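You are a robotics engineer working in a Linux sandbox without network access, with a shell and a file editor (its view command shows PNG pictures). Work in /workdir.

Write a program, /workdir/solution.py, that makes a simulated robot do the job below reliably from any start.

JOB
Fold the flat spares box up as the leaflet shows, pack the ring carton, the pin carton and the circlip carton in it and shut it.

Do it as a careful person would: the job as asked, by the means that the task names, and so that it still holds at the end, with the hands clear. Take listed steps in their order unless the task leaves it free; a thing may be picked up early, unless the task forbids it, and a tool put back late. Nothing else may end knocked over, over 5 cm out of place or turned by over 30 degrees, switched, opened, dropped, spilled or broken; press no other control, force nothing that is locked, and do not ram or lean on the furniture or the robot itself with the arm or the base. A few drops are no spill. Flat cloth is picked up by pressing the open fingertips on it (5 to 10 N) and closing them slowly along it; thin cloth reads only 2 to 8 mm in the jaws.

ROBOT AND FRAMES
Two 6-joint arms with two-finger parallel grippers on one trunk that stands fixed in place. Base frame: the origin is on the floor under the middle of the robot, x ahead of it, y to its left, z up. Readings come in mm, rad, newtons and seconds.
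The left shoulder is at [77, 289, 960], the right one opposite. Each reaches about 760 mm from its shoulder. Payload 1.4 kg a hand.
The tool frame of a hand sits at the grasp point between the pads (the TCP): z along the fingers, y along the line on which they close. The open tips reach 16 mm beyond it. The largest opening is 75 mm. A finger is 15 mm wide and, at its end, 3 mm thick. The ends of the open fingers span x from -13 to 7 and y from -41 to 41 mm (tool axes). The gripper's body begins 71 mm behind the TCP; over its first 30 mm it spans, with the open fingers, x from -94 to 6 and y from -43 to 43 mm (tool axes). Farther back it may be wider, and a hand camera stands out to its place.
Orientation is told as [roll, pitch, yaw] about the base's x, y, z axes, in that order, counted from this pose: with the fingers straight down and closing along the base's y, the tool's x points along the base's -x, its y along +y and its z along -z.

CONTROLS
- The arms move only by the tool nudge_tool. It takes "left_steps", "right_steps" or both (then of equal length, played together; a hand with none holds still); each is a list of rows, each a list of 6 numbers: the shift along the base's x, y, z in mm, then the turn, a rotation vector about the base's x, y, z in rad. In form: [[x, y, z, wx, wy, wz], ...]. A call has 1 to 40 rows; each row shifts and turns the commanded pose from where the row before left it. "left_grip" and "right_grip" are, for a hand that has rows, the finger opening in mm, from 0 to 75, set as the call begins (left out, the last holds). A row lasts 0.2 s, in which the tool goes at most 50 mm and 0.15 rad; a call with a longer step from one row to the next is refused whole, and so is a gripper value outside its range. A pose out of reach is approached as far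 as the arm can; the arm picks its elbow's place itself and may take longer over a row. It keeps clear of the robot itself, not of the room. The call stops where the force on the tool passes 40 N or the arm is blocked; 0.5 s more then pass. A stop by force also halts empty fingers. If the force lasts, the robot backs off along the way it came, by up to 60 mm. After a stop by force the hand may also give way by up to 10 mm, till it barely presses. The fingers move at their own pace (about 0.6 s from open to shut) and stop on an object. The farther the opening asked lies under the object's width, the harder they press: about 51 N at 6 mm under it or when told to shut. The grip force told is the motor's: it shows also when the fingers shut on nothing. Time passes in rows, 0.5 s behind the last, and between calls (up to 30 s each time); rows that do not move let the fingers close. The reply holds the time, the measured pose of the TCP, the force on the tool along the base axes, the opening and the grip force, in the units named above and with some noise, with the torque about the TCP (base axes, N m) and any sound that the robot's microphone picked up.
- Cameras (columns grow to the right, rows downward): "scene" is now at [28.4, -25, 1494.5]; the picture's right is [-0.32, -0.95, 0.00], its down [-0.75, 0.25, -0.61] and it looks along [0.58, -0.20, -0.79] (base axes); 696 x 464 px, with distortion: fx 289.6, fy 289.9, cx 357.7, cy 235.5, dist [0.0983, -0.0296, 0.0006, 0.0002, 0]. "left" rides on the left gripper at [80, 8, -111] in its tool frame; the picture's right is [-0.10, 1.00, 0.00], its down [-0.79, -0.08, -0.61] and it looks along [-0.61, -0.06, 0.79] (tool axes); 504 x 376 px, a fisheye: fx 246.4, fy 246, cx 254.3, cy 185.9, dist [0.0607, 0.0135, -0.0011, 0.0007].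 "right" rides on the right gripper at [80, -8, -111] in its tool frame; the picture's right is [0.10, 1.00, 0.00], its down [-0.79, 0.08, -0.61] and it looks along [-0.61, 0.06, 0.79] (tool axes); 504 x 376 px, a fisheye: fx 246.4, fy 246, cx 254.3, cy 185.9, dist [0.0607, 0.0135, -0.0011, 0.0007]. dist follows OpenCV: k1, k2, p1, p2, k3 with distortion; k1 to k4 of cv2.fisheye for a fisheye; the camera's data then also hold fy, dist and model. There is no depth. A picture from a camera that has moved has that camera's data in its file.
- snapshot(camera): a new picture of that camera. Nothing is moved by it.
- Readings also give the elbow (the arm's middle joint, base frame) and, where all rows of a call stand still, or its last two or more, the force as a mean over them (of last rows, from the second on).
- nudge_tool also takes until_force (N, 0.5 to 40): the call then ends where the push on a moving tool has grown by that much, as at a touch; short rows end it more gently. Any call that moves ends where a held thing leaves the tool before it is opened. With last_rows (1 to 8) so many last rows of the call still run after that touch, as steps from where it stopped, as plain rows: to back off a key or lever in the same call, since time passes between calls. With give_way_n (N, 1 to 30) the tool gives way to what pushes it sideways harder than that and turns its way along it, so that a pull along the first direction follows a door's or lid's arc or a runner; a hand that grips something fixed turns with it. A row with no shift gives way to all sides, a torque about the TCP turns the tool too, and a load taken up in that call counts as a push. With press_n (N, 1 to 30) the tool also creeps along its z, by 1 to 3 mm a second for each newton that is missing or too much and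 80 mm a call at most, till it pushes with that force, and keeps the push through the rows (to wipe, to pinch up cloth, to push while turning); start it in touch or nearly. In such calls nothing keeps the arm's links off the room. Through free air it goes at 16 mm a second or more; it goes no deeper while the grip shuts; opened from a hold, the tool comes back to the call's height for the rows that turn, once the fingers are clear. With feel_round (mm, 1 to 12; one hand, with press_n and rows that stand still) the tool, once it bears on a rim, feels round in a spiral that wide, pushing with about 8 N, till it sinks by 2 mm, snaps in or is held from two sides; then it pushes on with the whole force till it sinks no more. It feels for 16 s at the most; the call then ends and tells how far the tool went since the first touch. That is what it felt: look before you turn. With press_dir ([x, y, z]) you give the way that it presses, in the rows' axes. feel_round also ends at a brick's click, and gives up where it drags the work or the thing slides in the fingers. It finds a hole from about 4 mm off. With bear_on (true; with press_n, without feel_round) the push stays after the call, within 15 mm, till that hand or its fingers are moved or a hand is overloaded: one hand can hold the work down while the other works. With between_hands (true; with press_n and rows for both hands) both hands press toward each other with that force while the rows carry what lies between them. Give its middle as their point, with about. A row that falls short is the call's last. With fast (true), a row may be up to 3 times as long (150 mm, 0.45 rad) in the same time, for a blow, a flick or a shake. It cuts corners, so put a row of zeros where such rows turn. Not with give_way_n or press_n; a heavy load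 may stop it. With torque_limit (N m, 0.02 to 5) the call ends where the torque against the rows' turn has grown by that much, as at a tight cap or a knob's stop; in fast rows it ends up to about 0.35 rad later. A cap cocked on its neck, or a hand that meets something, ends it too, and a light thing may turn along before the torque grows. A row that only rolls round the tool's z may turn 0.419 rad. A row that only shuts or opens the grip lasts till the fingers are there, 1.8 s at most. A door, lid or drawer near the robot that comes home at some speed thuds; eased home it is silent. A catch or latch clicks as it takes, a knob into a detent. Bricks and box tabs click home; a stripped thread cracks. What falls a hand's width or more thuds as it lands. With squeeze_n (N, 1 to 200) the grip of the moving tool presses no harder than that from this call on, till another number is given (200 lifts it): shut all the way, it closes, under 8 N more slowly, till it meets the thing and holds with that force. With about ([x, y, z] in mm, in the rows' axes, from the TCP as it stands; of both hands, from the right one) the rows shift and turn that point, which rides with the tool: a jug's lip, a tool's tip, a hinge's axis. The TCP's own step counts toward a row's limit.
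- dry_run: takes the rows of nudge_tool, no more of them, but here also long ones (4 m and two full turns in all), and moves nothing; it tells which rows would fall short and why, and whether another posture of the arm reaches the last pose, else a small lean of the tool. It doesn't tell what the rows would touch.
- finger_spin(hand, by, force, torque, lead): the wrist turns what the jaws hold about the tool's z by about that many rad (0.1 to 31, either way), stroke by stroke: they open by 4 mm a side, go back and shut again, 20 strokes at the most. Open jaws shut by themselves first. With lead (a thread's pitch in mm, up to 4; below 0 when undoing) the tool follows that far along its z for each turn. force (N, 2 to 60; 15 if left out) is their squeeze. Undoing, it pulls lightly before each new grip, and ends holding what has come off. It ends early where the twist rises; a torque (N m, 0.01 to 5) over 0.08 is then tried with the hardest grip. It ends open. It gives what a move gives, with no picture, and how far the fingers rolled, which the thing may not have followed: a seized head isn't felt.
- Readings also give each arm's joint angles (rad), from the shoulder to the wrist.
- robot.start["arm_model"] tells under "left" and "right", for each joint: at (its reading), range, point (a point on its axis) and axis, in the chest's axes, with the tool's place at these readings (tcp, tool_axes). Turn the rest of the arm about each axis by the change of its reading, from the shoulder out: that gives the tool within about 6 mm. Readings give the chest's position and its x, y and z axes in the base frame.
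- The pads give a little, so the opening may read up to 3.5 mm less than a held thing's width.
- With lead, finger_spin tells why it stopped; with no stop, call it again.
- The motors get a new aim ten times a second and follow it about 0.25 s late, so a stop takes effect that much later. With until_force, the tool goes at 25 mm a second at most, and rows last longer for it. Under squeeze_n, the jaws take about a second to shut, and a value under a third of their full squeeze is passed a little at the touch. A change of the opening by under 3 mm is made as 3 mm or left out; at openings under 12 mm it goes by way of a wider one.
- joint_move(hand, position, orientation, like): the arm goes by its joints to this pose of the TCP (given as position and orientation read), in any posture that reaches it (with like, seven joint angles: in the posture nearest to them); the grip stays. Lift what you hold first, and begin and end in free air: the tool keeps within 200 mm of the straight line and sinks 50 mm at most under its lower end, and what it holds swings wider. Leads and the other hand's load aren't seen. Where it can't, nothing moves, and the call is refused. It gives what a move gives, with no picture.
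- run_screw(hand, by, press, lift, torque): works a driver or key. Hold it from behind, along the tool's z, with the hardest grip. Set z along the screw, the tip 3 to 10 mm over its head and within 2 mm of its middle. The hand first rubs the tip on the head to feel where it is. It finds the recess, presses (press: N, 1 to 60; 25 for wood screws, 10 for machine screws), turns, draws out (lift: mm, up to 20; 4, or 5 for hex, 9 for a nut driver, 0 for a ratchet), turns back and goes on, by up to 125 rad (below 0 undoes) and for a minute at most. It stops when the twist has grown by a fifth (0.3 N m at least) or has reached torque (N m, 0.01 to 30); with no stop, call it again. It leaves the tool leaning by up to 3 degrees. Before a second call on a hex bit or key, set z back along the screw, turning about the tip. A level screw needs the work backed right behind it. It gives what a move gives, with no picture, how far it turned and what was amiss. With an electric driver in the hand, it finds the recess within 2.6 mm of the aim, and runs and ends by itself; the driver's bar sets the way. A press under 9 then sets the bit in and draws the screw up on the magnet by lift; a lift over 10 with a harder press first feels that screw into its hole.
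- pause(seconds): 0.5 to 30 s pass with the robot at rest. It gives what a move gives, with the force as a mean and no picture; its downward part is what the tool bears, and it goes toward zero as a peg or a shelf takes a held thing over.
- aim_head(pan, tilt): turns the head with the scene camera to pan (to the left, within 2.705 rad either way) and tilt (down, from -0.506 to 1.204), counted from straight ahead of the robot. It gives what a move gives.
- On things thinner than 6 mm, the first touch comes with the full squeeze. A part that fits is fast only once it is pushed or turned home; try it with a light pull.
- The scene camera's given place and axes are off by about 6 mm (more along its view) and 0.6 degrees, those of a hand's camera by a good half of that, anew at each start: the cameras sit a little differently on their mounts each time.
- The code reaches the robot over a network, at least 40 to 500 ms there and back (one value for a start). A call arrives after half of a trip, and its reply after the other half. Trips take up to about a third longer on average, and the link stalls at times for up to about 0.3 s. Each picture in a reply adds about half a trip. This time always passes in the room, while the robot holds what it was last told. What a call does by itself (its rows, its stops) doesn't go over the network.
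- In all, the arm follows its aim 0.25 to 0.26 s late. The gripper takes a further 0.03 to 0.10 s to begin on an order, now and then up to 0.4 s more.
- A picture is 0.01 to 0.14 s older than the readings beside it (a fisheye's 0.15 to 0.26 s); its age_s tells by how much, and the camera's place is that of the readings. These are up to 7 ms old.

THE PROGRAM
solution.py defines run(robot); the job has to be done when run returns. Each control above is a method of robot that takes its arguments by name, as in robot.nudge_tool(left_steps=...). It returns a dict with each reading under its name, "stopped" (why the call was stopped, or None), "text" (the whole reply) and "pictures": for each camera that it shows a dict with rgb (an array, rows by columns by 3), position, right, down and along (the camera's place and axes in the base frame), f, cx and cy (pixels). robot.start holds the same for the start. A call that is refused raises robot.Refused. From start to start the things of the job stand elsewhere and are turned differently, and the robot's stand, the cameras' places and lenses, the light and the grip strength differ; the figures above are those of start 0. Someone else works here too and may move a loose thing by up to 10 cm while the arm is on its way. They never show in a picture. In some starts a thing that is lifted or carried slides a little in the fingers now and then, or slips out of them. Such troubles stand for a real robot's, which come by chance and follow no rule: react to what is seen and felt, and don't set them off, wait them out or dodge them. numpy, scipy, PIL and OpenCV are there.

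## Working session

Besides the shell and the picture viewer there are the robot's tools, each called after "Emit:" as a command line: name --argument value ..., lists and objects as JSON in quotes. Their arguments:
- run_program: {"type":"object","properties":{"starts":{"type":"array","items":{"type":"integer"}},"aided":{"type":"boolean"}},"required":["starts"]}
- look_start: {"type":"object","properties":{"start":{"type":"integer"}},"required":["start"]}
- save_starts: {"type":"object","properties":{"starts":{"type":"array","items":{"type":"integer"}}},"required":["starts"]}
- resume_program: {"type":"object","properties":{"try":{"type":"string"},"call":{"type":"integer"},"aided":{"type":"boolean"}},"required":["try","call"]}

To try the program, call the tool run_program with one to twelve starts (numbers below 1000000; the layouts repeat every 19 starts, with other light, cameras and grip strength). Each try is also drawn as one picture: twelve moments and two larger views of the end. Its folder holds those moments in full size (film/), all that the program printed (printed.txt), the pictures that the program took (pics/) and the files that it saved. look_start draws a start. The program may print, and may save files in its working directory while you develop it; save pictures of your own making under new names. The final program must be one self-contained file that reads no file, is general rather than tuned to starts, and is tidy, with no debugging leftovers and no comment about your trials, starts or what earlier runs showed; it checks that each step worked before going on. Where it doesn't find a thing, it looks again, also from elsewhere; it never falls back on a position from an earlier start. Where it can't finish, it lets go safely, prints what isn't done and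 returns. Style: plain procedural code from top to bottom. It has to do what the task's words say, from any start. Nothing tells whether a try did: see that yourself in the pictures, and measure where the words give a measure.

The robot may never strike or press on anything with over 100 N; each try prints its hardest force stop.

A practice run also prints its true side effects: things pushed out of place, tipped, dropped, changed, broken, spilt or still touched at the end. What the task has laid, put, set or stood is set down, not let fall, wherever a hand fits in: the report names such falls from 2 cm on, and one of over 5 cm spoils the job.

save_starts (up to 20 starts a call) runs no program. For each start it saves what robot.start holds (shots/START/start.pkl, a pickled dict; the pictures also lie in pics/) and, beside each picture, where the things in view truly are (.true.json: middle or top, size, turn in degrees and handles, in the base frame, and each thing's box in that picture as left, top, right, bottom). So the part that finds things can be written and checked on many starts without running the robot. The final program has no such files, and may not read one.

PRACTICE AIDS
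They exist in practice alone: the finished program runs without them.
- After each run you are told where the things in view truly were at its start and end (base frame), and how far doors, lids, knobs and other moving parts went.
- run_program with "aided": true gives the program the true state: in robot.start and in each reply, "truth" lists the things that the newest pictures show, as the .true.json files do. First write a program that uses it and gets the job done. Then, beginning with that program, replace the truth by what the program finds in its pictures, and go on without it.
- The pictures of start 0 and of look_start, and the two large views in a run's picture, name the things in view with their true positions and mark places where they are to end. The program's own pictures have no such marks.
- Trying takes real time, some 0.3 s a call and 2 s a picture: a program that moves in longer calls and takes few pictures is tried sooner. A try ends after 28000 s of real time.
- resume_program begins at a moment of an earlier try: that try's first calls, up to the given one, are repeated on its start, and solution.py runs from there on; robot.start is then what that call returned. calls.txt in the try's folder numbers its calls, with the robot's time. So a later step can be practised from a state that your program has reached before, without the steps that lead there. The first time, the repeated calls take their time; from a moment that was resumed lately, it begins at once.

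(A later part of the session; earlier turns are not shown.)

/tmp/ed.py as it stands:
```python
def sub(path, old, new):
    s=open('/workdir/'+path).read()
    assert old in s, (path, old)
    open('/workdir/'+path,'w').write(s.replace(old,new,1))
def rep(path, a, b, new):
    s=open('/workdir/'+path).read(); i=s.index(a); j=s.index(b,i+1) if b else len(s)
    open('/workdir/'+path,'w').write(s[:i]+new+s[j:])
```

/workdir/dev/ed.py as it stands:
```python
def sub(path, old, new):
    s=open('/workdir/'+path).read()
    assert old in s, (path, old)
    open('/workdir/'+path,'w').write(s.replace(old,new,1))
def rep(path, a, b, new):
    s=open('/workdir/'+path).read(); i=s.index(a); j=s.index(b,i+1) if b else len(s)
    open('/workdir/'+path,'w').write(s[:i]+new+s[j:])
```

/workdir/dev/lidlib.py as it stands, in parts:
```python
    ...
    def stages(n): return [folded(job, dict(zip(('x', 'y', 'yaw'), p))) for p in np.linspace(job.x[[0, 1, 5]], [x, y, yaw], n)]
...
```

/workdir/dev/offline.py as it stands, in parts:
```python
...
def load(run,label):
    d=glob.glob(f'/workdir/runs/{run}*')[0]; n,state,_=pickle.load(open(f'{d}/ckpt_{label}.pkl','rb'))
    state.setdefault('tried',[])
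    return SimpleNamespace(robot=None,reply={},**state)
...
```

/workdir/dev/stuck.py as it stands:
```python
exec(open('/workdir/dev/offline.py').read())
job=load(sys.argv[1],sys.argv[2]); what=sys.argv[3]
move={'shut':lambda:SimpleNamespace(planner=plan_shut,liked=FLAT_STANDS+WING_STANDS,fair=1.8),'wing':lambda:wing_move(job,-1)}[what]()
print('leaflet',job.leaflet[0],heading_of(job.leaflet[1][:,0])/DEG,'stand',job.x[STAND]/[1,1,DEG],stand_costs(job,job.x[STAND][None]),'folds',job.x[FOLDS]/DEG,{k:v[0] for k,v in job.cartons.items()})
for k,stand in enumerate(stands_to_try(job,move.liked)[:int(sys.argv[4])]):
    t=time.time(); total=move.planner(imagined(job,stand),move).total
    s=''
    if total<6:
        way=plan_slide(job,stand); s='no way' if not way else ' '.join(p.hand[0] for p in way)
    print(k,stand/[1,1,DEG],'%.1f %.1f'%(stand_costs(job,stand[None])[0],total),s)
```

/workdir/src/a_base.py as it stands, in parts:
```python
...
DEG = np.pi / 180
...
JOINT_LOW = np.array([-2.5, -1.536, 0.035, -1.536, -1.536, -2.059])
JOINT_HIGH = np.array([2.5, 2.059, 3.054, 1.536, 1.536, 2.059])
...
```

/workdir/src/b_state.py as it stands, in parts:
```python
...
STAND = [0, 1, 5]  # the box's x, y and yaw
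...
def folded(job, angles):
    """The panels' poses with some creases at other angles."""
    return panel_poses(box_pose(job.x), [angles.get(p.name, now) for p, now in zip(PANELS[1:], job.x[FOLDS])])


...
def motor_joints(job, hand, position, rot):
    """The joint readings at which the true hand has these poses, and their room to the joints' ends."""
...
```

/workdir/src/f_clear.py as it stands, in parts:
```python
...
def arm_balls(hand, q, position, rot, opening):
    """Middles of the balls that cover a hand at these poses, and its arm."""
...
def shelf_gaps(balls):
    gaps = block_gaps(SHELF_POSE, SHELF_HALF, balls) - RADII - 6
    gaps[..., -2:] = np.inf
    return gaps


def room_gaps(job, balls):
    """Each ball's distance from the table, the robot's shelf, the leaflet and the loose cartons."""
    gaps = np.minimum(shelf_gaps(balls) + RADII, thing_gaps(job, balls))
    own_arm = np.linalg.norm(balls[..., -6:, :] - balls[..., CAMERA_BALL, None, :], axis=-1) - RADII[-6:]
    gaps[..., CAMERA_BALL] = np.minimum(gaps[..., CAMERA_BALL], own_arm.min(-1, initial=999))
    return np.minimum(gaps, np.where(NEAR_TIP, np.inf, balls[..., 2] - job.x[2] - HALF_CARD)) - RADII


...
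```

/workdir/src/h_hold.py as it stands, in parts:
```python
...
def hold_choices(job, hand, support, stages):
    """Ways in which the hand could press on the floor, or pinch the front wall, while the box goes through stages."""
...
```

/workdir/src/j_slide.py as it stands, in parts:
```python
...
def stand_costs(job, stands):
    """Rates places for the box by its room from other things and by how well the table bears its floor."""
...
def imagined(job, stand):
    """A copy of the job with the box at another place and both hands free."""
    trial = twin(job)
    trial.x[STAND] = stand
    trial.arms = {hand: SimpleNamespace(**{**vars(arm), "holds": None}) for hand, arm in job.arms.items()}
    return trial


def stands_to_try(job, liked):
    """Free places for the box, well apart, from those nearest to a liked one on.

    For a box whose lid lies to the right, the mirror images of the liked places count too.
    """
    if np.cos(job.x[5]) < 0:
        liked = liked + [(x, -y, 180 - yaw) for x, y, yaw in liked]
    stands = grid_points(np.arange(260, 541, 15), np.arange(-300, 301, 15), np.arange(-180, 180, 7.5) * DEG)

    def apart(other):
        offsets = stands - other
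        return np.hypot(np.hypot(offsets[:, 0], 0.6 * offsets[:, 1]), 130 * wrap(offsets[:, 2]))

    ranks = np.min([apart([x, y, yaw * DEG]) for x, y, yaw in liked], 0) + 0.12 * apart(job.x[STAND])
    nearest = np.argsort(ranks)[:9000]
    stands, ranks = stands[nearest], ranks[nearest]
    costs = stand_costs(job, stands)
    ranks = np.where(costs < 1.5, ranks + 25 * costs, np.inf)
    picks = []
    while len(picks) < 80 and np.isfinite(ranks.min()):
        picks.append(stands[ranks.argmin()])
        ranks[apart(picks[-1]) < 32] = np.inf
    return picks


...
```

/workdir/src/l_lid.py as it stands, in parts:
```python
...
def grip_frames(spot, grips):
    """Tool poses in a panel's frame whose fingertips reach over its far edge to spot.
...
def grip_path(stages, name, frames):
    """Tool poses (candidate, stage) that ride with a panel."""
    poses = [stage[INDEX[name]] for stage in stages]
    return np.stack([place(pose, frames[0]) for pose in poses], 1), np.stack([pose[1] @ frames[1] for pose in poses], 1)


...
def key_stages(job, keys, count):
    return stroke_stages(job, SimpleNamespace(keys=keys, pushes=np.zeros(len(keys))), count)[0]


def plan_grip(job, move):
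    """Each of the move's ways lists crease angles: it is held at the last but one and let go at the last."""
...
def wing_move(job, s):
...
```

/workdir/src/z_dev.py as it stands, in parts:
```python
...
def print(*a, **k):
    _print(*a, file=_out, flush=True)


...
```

```bash
cd /workdir && cat > dev/why3.py <<'EOF'
exec(open('/workdir/dev/offline.py').read())
job=load('090_start48','474')
_pu=pair_up
def pair_up(job,options,support,stages):
    global S
    S=' '.join('%s%.1f'%(o.hand[0],o.cost) for o in sorted(options,key=lambda o:o.cost)[:1])+' hold r%.1f'%hold_choices(job,'right',support,stages).costs.min(initial=99)
    return _pu(job,options,support,stages)
for s in (-1,1):
  move=wing_move(job,s)
  for st in [(356,150,15),(400,60,0),(400,0,0),(400,0,15),(390,0,30),(380,30,30),(380,100,30),(380,100,45),(380,200,30),(380,200,0),(400,100,-15),(400,100,-30),(390,250,50)]:
    j=imagined(job,np.array(st)*[1,1,DEG])
    t=plan_grip(j,move).total
    keys=move.ways[0]; stages = key_stages(j, keys[:-1], 7) + [folded(j, keys[-1])]; stages = stages[:1] + stages + stages[-1:]
    P,R=grip_path(stages,move.panel,grip_frames(move.spots[0],move.grips)); P[:, [0, -1]] -= move.approach * R[..., 2][:, [0, -1]]
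    q,room=motor_joints(j,'left',P,R); b=room.min(1).argmax(); lim=np.minimum(q[b]-JOINT_LOW,JOINT_HIGH-q[b]); k=room[b].argmin()
    B=arm_balls('left',q[b],P[b],R[b],3); g=room_gaps(j,B); i=np.unravel_index(g.argmin(),g.shape)
    print(s,st,'stand %.1f'%stand_costs(j,j.x[STAND][None])[0],'total %.1f'%t,S,'room',(room.min(1)*100).round(),'step',k,'joint',lim[k].argmin(),'gap %.0f'%g.min(),int(i[0]),int(i[1]),'shelf %.0f'%shelf_gaps(B).min())
EOF
python3 dev/why3.py
```

```text
-1 (356, 150, 15) stand 0.4 total 14.0  hold r0.4 room [-87. -58. -24.  -3.] step 1 joint 2 gap -24 1 42 shelf -24
-1 (400, 60, 0) stand 0.1 total 14.0  hold r0.4 room [ -88. -101. -100. -104.] step 1 joint 5 gap 24 1 42 shelf 24
-1 (400, 0, 0) stand 0.1 total 14.0  hold r0.4 room [-105.  -88.  -65.  -39.] step 0 joint 5 gap -24 1 42 shelf -24
-1 (400, 0, 15) stand 0.7 total 14.0  hold r0.4 room [-24.   9.   6.   5.] step 0 joint 5 gap -5 1 38 shelf -5
-1 (390, 0, 30) stand 0.8 total 14.0  hold r0.4 room [23. 27. 34. 44.] step 1 joint 2 gap -24 1 42 shelf -24
-1 (380, 30, 30) stand 0.6 total 14.0  hold r0.4 room [16. 18. 24. 34.] step 1 joint 2 gap -24 1 42 shelf -24
-1 (380, 100, 30) stand 0.7 total 14.0  hold r0.4 room [ 8.  5.  6. 12.] step 1 joint 2 gap -24 1 42 shelf -24
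-1 (380, 100, 45) stand 3.1 total 14.0  hold r0.4 room [18. 26. 37. 45.] step 9 joint 3 gap -24 1 42 shelf -24
-1 (380, 200, 30) stand 0.7 total 14.0  hold r0.5 room [-73. -74. -51. -49.] step 0 joint 0 gap -24 1 42 shelf -24
-1 (380, 200, 0) stand 0.0 total 14.0  hold r0.5 room [-83. -80. -87. -96.] step 2 joint 5 gap 2 1 38 shelf 2
-1 (400, 100, -15) stand 18.6 total 14.0  hold r0.4 room [ -90. -100. -105.  -91.] step 2 joint 5 gap 79 7 60 shelf 84
-1 (400, 100, -30) stand 20.6 total 14.0  hold r0.4 room [-96. -86. -77. -86.] step 2 joint 5 gap -7 7 60 shelf 106
-1 (390, 250, 50) stand 1.5 total 14.0  hold r0.5 room [-66.  -8.   6.  10.] step 1 joint 2 gap -30 0 57 shelf -24
1 (356, 150, 15) stand 0.4 total 14.0  hold r0.4 room [ -78.  -62.  -51. -132.] step 0 joint 3 gap -60 0 57 shelf 82
1 (400, 60, 0) stand 0.1 total 14.0  hold r0.4 room [ -70. -156. -269. -376.] step 7 joint 5 gap -35 1 60 shelf 152
1 (400, 0, 0) stand 0.1 total 14.0  hold r0.4 room [ -51. -139. -257. -370.] step 7 joint 5 gap -31 1 60 shelf 154
1 (400, 0, 15) stand 0.7 total 14.0 l15.2 hold r0.4 room [ -16.    1.  -43. -147.] step 7 joint 5 gap -0 1 60 shelf 134
1 (390, 0, 30) stand 0.8 total 0.6 l0.2 hold r0.4 room [28. 41. 33.  1.] step 7 joint 5 gap 66 0 57 shelf 85
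1 (380, 30, 30) stand 0.6 total 0.6 l0.2 hold r0.4 room [17. 32. 27. -3.] step 7 joint 5 gap 65 0 57 shelf 76
1 (380, 100, 30) stand 0.7 total 1.0 l0.5 hold r0.4 room [-20.   2.   8. -22.] step 0 joint 3 gap 22 0 57 shelf 68
1 (380, 100, 45) stand 3.1 total 0.6 l0.2 hold r0.4 room [28. 31. 31. 15.] step 7 joint 2 gap 49 7 42 shelf 49
1 (380, 200, 30) stand 0.7 total 14.0  hold r0.5 room [-66. -49. -32. -77.] step 7 joint 5 gap -30 0 57 shelf 68
1 (380, 200, 0) stand 0.0 total 14.0  hold r0.5 room [-102. -205. -303. -394.] step 7 joint 5 gap -18 0 57 shelf 133
1 (400, 100, -15) stand 18.6 total 14.0  hold r0.4 room [-233. -351. -463. -566.] step 0 joint 3 gap -36 1 60 shelf 141
1 (400, 100, -30) stand 20.6 total 14.0  hold r0.4 room [-394. -511. -619. -716.] step 0 joint 3 gap -40 0 54 shelf 138
1 (390, 250, 50) stand 1.5 total 2.4 l1.9 hold r0.5 room [-42. -22.  -1. -23.] step 7 joint 5 gap 22 0 57 shelf 44
```

```bash
cd /workdir && cat > /tmp/e3.py <<'EOF'
exec(open('/workdir/dev/ed.py').read())
P='src/j_slide.py'
sub(P,'''    """Free places for the box, well apart, from those nearest to a liked one on.

    For a box whose lid lies to the right, the mirror images of the liked places count too.
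    """
    if np.cos(job.x[5]) < 0:
        liked = liked + [(x, -y, 180 - yaw) for x, y, yaw in liked]
''','''    """Free places for the box, well apart, from those nearest to a liked one or to its mirror image on."""
    liked = liked + [(x, -y, 180 - yaw) for x, y, yaw in liked]
''')
sub(P,'''    nearest = np.argsort(ranks)[:9000]''','''    ranks += 25 * (np.cos(stands[:, 2]) * np.cos(job.x[5]) < 0)
    nearest = np.argsort(ranks)[:12000]''')
EOF
python3 /tmp/e3.py && ./build.py all && (python3 dev/stuck.py 090_start48 474 wing 50 > /tmp/b.txt; grep -v '14.0' /tmp/b.txt); ./build.py all 090_start45 shut_box
```

```text
leaflet [524.1 178.1 743.7] 0.855589677273209 stand [355.6 149.6  15.4] [0.4] folds [ 86.8  89.9  90.5  87.3  90.   89.7  89.1  78.8 101.3  38.3  17.5  -0.3   0.    0. ] {'ring': array([ 321. , -183. ,  752.7]), 'circlip': array([ 417. , -123. ,  752.7]), 'pin': array([198. , -92. , 752.4])}
4 [ 440. -105.  135.] 0.7 0.6 no way
18 [425. -75.  30.] 0.8 11.3 
20 [440. -90. 120.] 0.6 0.6 no way
21 [440. -90. 150.] 0.7 0.8 no way
22 [410.  150.   82.5] 0.1 8.6 
25 [410.  -75.  142.5] 0.7 0.6 no way
26 [ 410.  -105.   127.5] 0.8 0.6 no way
32 [ 470.  -120.   142.5] 0.9 0.8 no way
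36 [410.  -90.  157.5] 0.8 2.0 no way
39 [410.  210.   82.5] 0.1 9.3 
42 [410.  -90.  112.5] 0.8 0.6 no way
47 [395.    0.  157.5] 0.9 0.6 l l
resume 090_start45 call 572
```

Emit:
resume_program --try "090_start45" --call 572 --aided true

```text
start 45: the program ran to its end; ended at 1425 s after 62 calls; force stops 0; side effects: none; picture: runs/094_start45/film.png
truly, at the start (base frame, mm): flat spares box middle [509.0, 208.0, 741.0], turned 13.0 degrees; ring carton middle [574.0, -42.0, 749.0], turned 146.0 degrees; flat spares box inside top [509.0, 210.0, 743.0], turned 13.0 degrees; pin carton middle [499.0, -83.0, 750.0], turned 90.0 degrees; circlip carton middle [517.0, -164.0, 749.0], turned 143.0 degrees; flat spares box left back ear middle [370.0, 274.0, 741.0], turned to 0.0 degrees (shut 90.0, open 0.0); flat spares box left side middle [392.0, 181.0, 741.0], turned to 0.0 degrees (shut 90.0, open 0.0); flat spares box back wall middle [488.0, 301.0, 741.0], turned to -0.0 degrees (shut 90.0, open 0.0); flat spares box left lid wing middle [359.0, 368.0, 741.0], turned to 0.0 degrees (shut 90.0, open 0.0); flat spares box left front ear middle [414.0, 86.0, 741.0], turned to -0.0 degrees (shut 90.0, open 0.0); flat spares box lid middle [467.0, 390.0, 741.0], turned to 0.0 degrees (shut 90.0, open 0.0); flat spares box front wall middle [531.0, 115.0, 741.0], turned to -0.0 degrees (shut 90.0, open 0.0); flat spares box wall top middle [537.0, 88.0, 741.0], turned to -0.0 degrees (shut 90.0, open 0.0); flat spares box inner wall middle [543.0, 62.0, 741.0], turned to 0.0 degrees (shut 90.0, open 0.0); flat spares box right back ear middle [605.0, 328.0, 741.0], turned to 0.0 degrees (shut 90.0, open 0.0); flat spares box lid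 flap middle [448.0, 473.0, 741.0], turned to 0.0 degrees (shut 90.0, open 0.0)
truly, at the end (base frame, mm): flat spares box inside top [456.0, 58.0, 743.0], turned 22.0 degrees; flat spares box back wall middle [429.0, 124.0, 766.0], turned to 87.4 degrees (shut 90.0, open 0.0); flat spares box lid middle [454.0, 63.0, 788.0], turned to 93.6 degrees (shut 90.0, open 0.0)
truly, parts that move: flat spares box left back ear turns from 90 (shut) to 0 (open) degrees: 0 at the start, -0.2 to 156.7 on the way, 89.4 at the end; flat spares box left side turns from 90 (shut) to 0 (open) degrees: 0 at the start, 0 to 134.2 on the way, 89.7 at the end; flat spares box back wall turns from 90 (shut) to 0 (open) degrees: -0 at the start, -0.2 to 90.6 on the way, 87.4 at the end; flat spares box left lid wing turns from 90 (shut) to 0 (open) degrees: 0 at the start, -2.5 to 153.1 on the way, 88.1 at the end; flat spares box left front ear turns from 90 (shut) to 0 (open) degrees: -0 at the start, -0.3 to 129 on the way, 89.6 at the end; flat spares box lid turns from 90 (shut) to 0 (open) degrees: 0 at the start, -0.1 to 93.6 on the way, 93.6 at the end; flat spares box front wall turns from 90 (shut) to 0 (open) degrees: -0 at the start, -0 to 98 on the way, 89.4 at the end; flat spares box wall top turns from 90 (shut) to 0 (open) degrees: -0 at the start, -0 to 97.5 on the way, 87.1 at the end
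```

```bash
cd /workdir && ./p "" 170
```

```text
== 094_start45
--- shut_box at call 572, clock 1316
 572 >> slide r at [-50. -68.  24.] from [504.  77.  37.] to [470.  45.  30.]
 574 r 143/149 box 497 79 y37 (+8 -1 +1) s- 89 fe- 90 be- 92 s+ 89 fe+ 90 be+ 90 fr 90 rim 79 in 100 bk 14 flp 54
 582 r 134/146 box 461 46 y29 (+9 -1 +0) w- 89
 582 >> shut flap: l 0.2/0.9 at 30.0 z [   0.   -0. -100.] hold [-50. -69.] [ 21.  60. -77.] var 0.0 1s
 584 r 174/202 box 461 46 y29 (+8 +1 +0)
 591 l 109/128 box 461 46 y29 (+8 +2 -0) rim 84/78 in 95/100 lid 13 w+ 90/87
       pushed 99% 1.9 N  rim 87 in 92 bk 90 lid 50
       pushed 99% 1.6 N  lid 64
 606 r 73/87 box 461 46 y29 (+8 +2 -0) rim 87/78 in 92/100
       pushed 93% 6.2 N  flp 111
       pushed 100% 5.9 N  bk 86 lid 77
       pushed 100% 5.0 N  bk 90 lid 92 flp 88
 634 A 190/192 box 457 56 y22 (+8 -1 +0) be- 89/82 bk 87
--- end at call 634, clock 1424
```

```bash
cd /workdir && ls runs | tail -3 && ./build.py all && grep -c DEVSHOW solution.py && cat p
```

```text
092_start39
093_start41
094_start45
4
#!/bin/bash
n=${1:-$(ls /workdir/runs | tail -1 | cut -c1-3)}
for d in /workdir/runs/${n}*; do echo "== $(basename $d)"; grep -v '^$' $d/out.txt | grep -E "${3:-.}" | cut -c1-${2:-230}; done
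```

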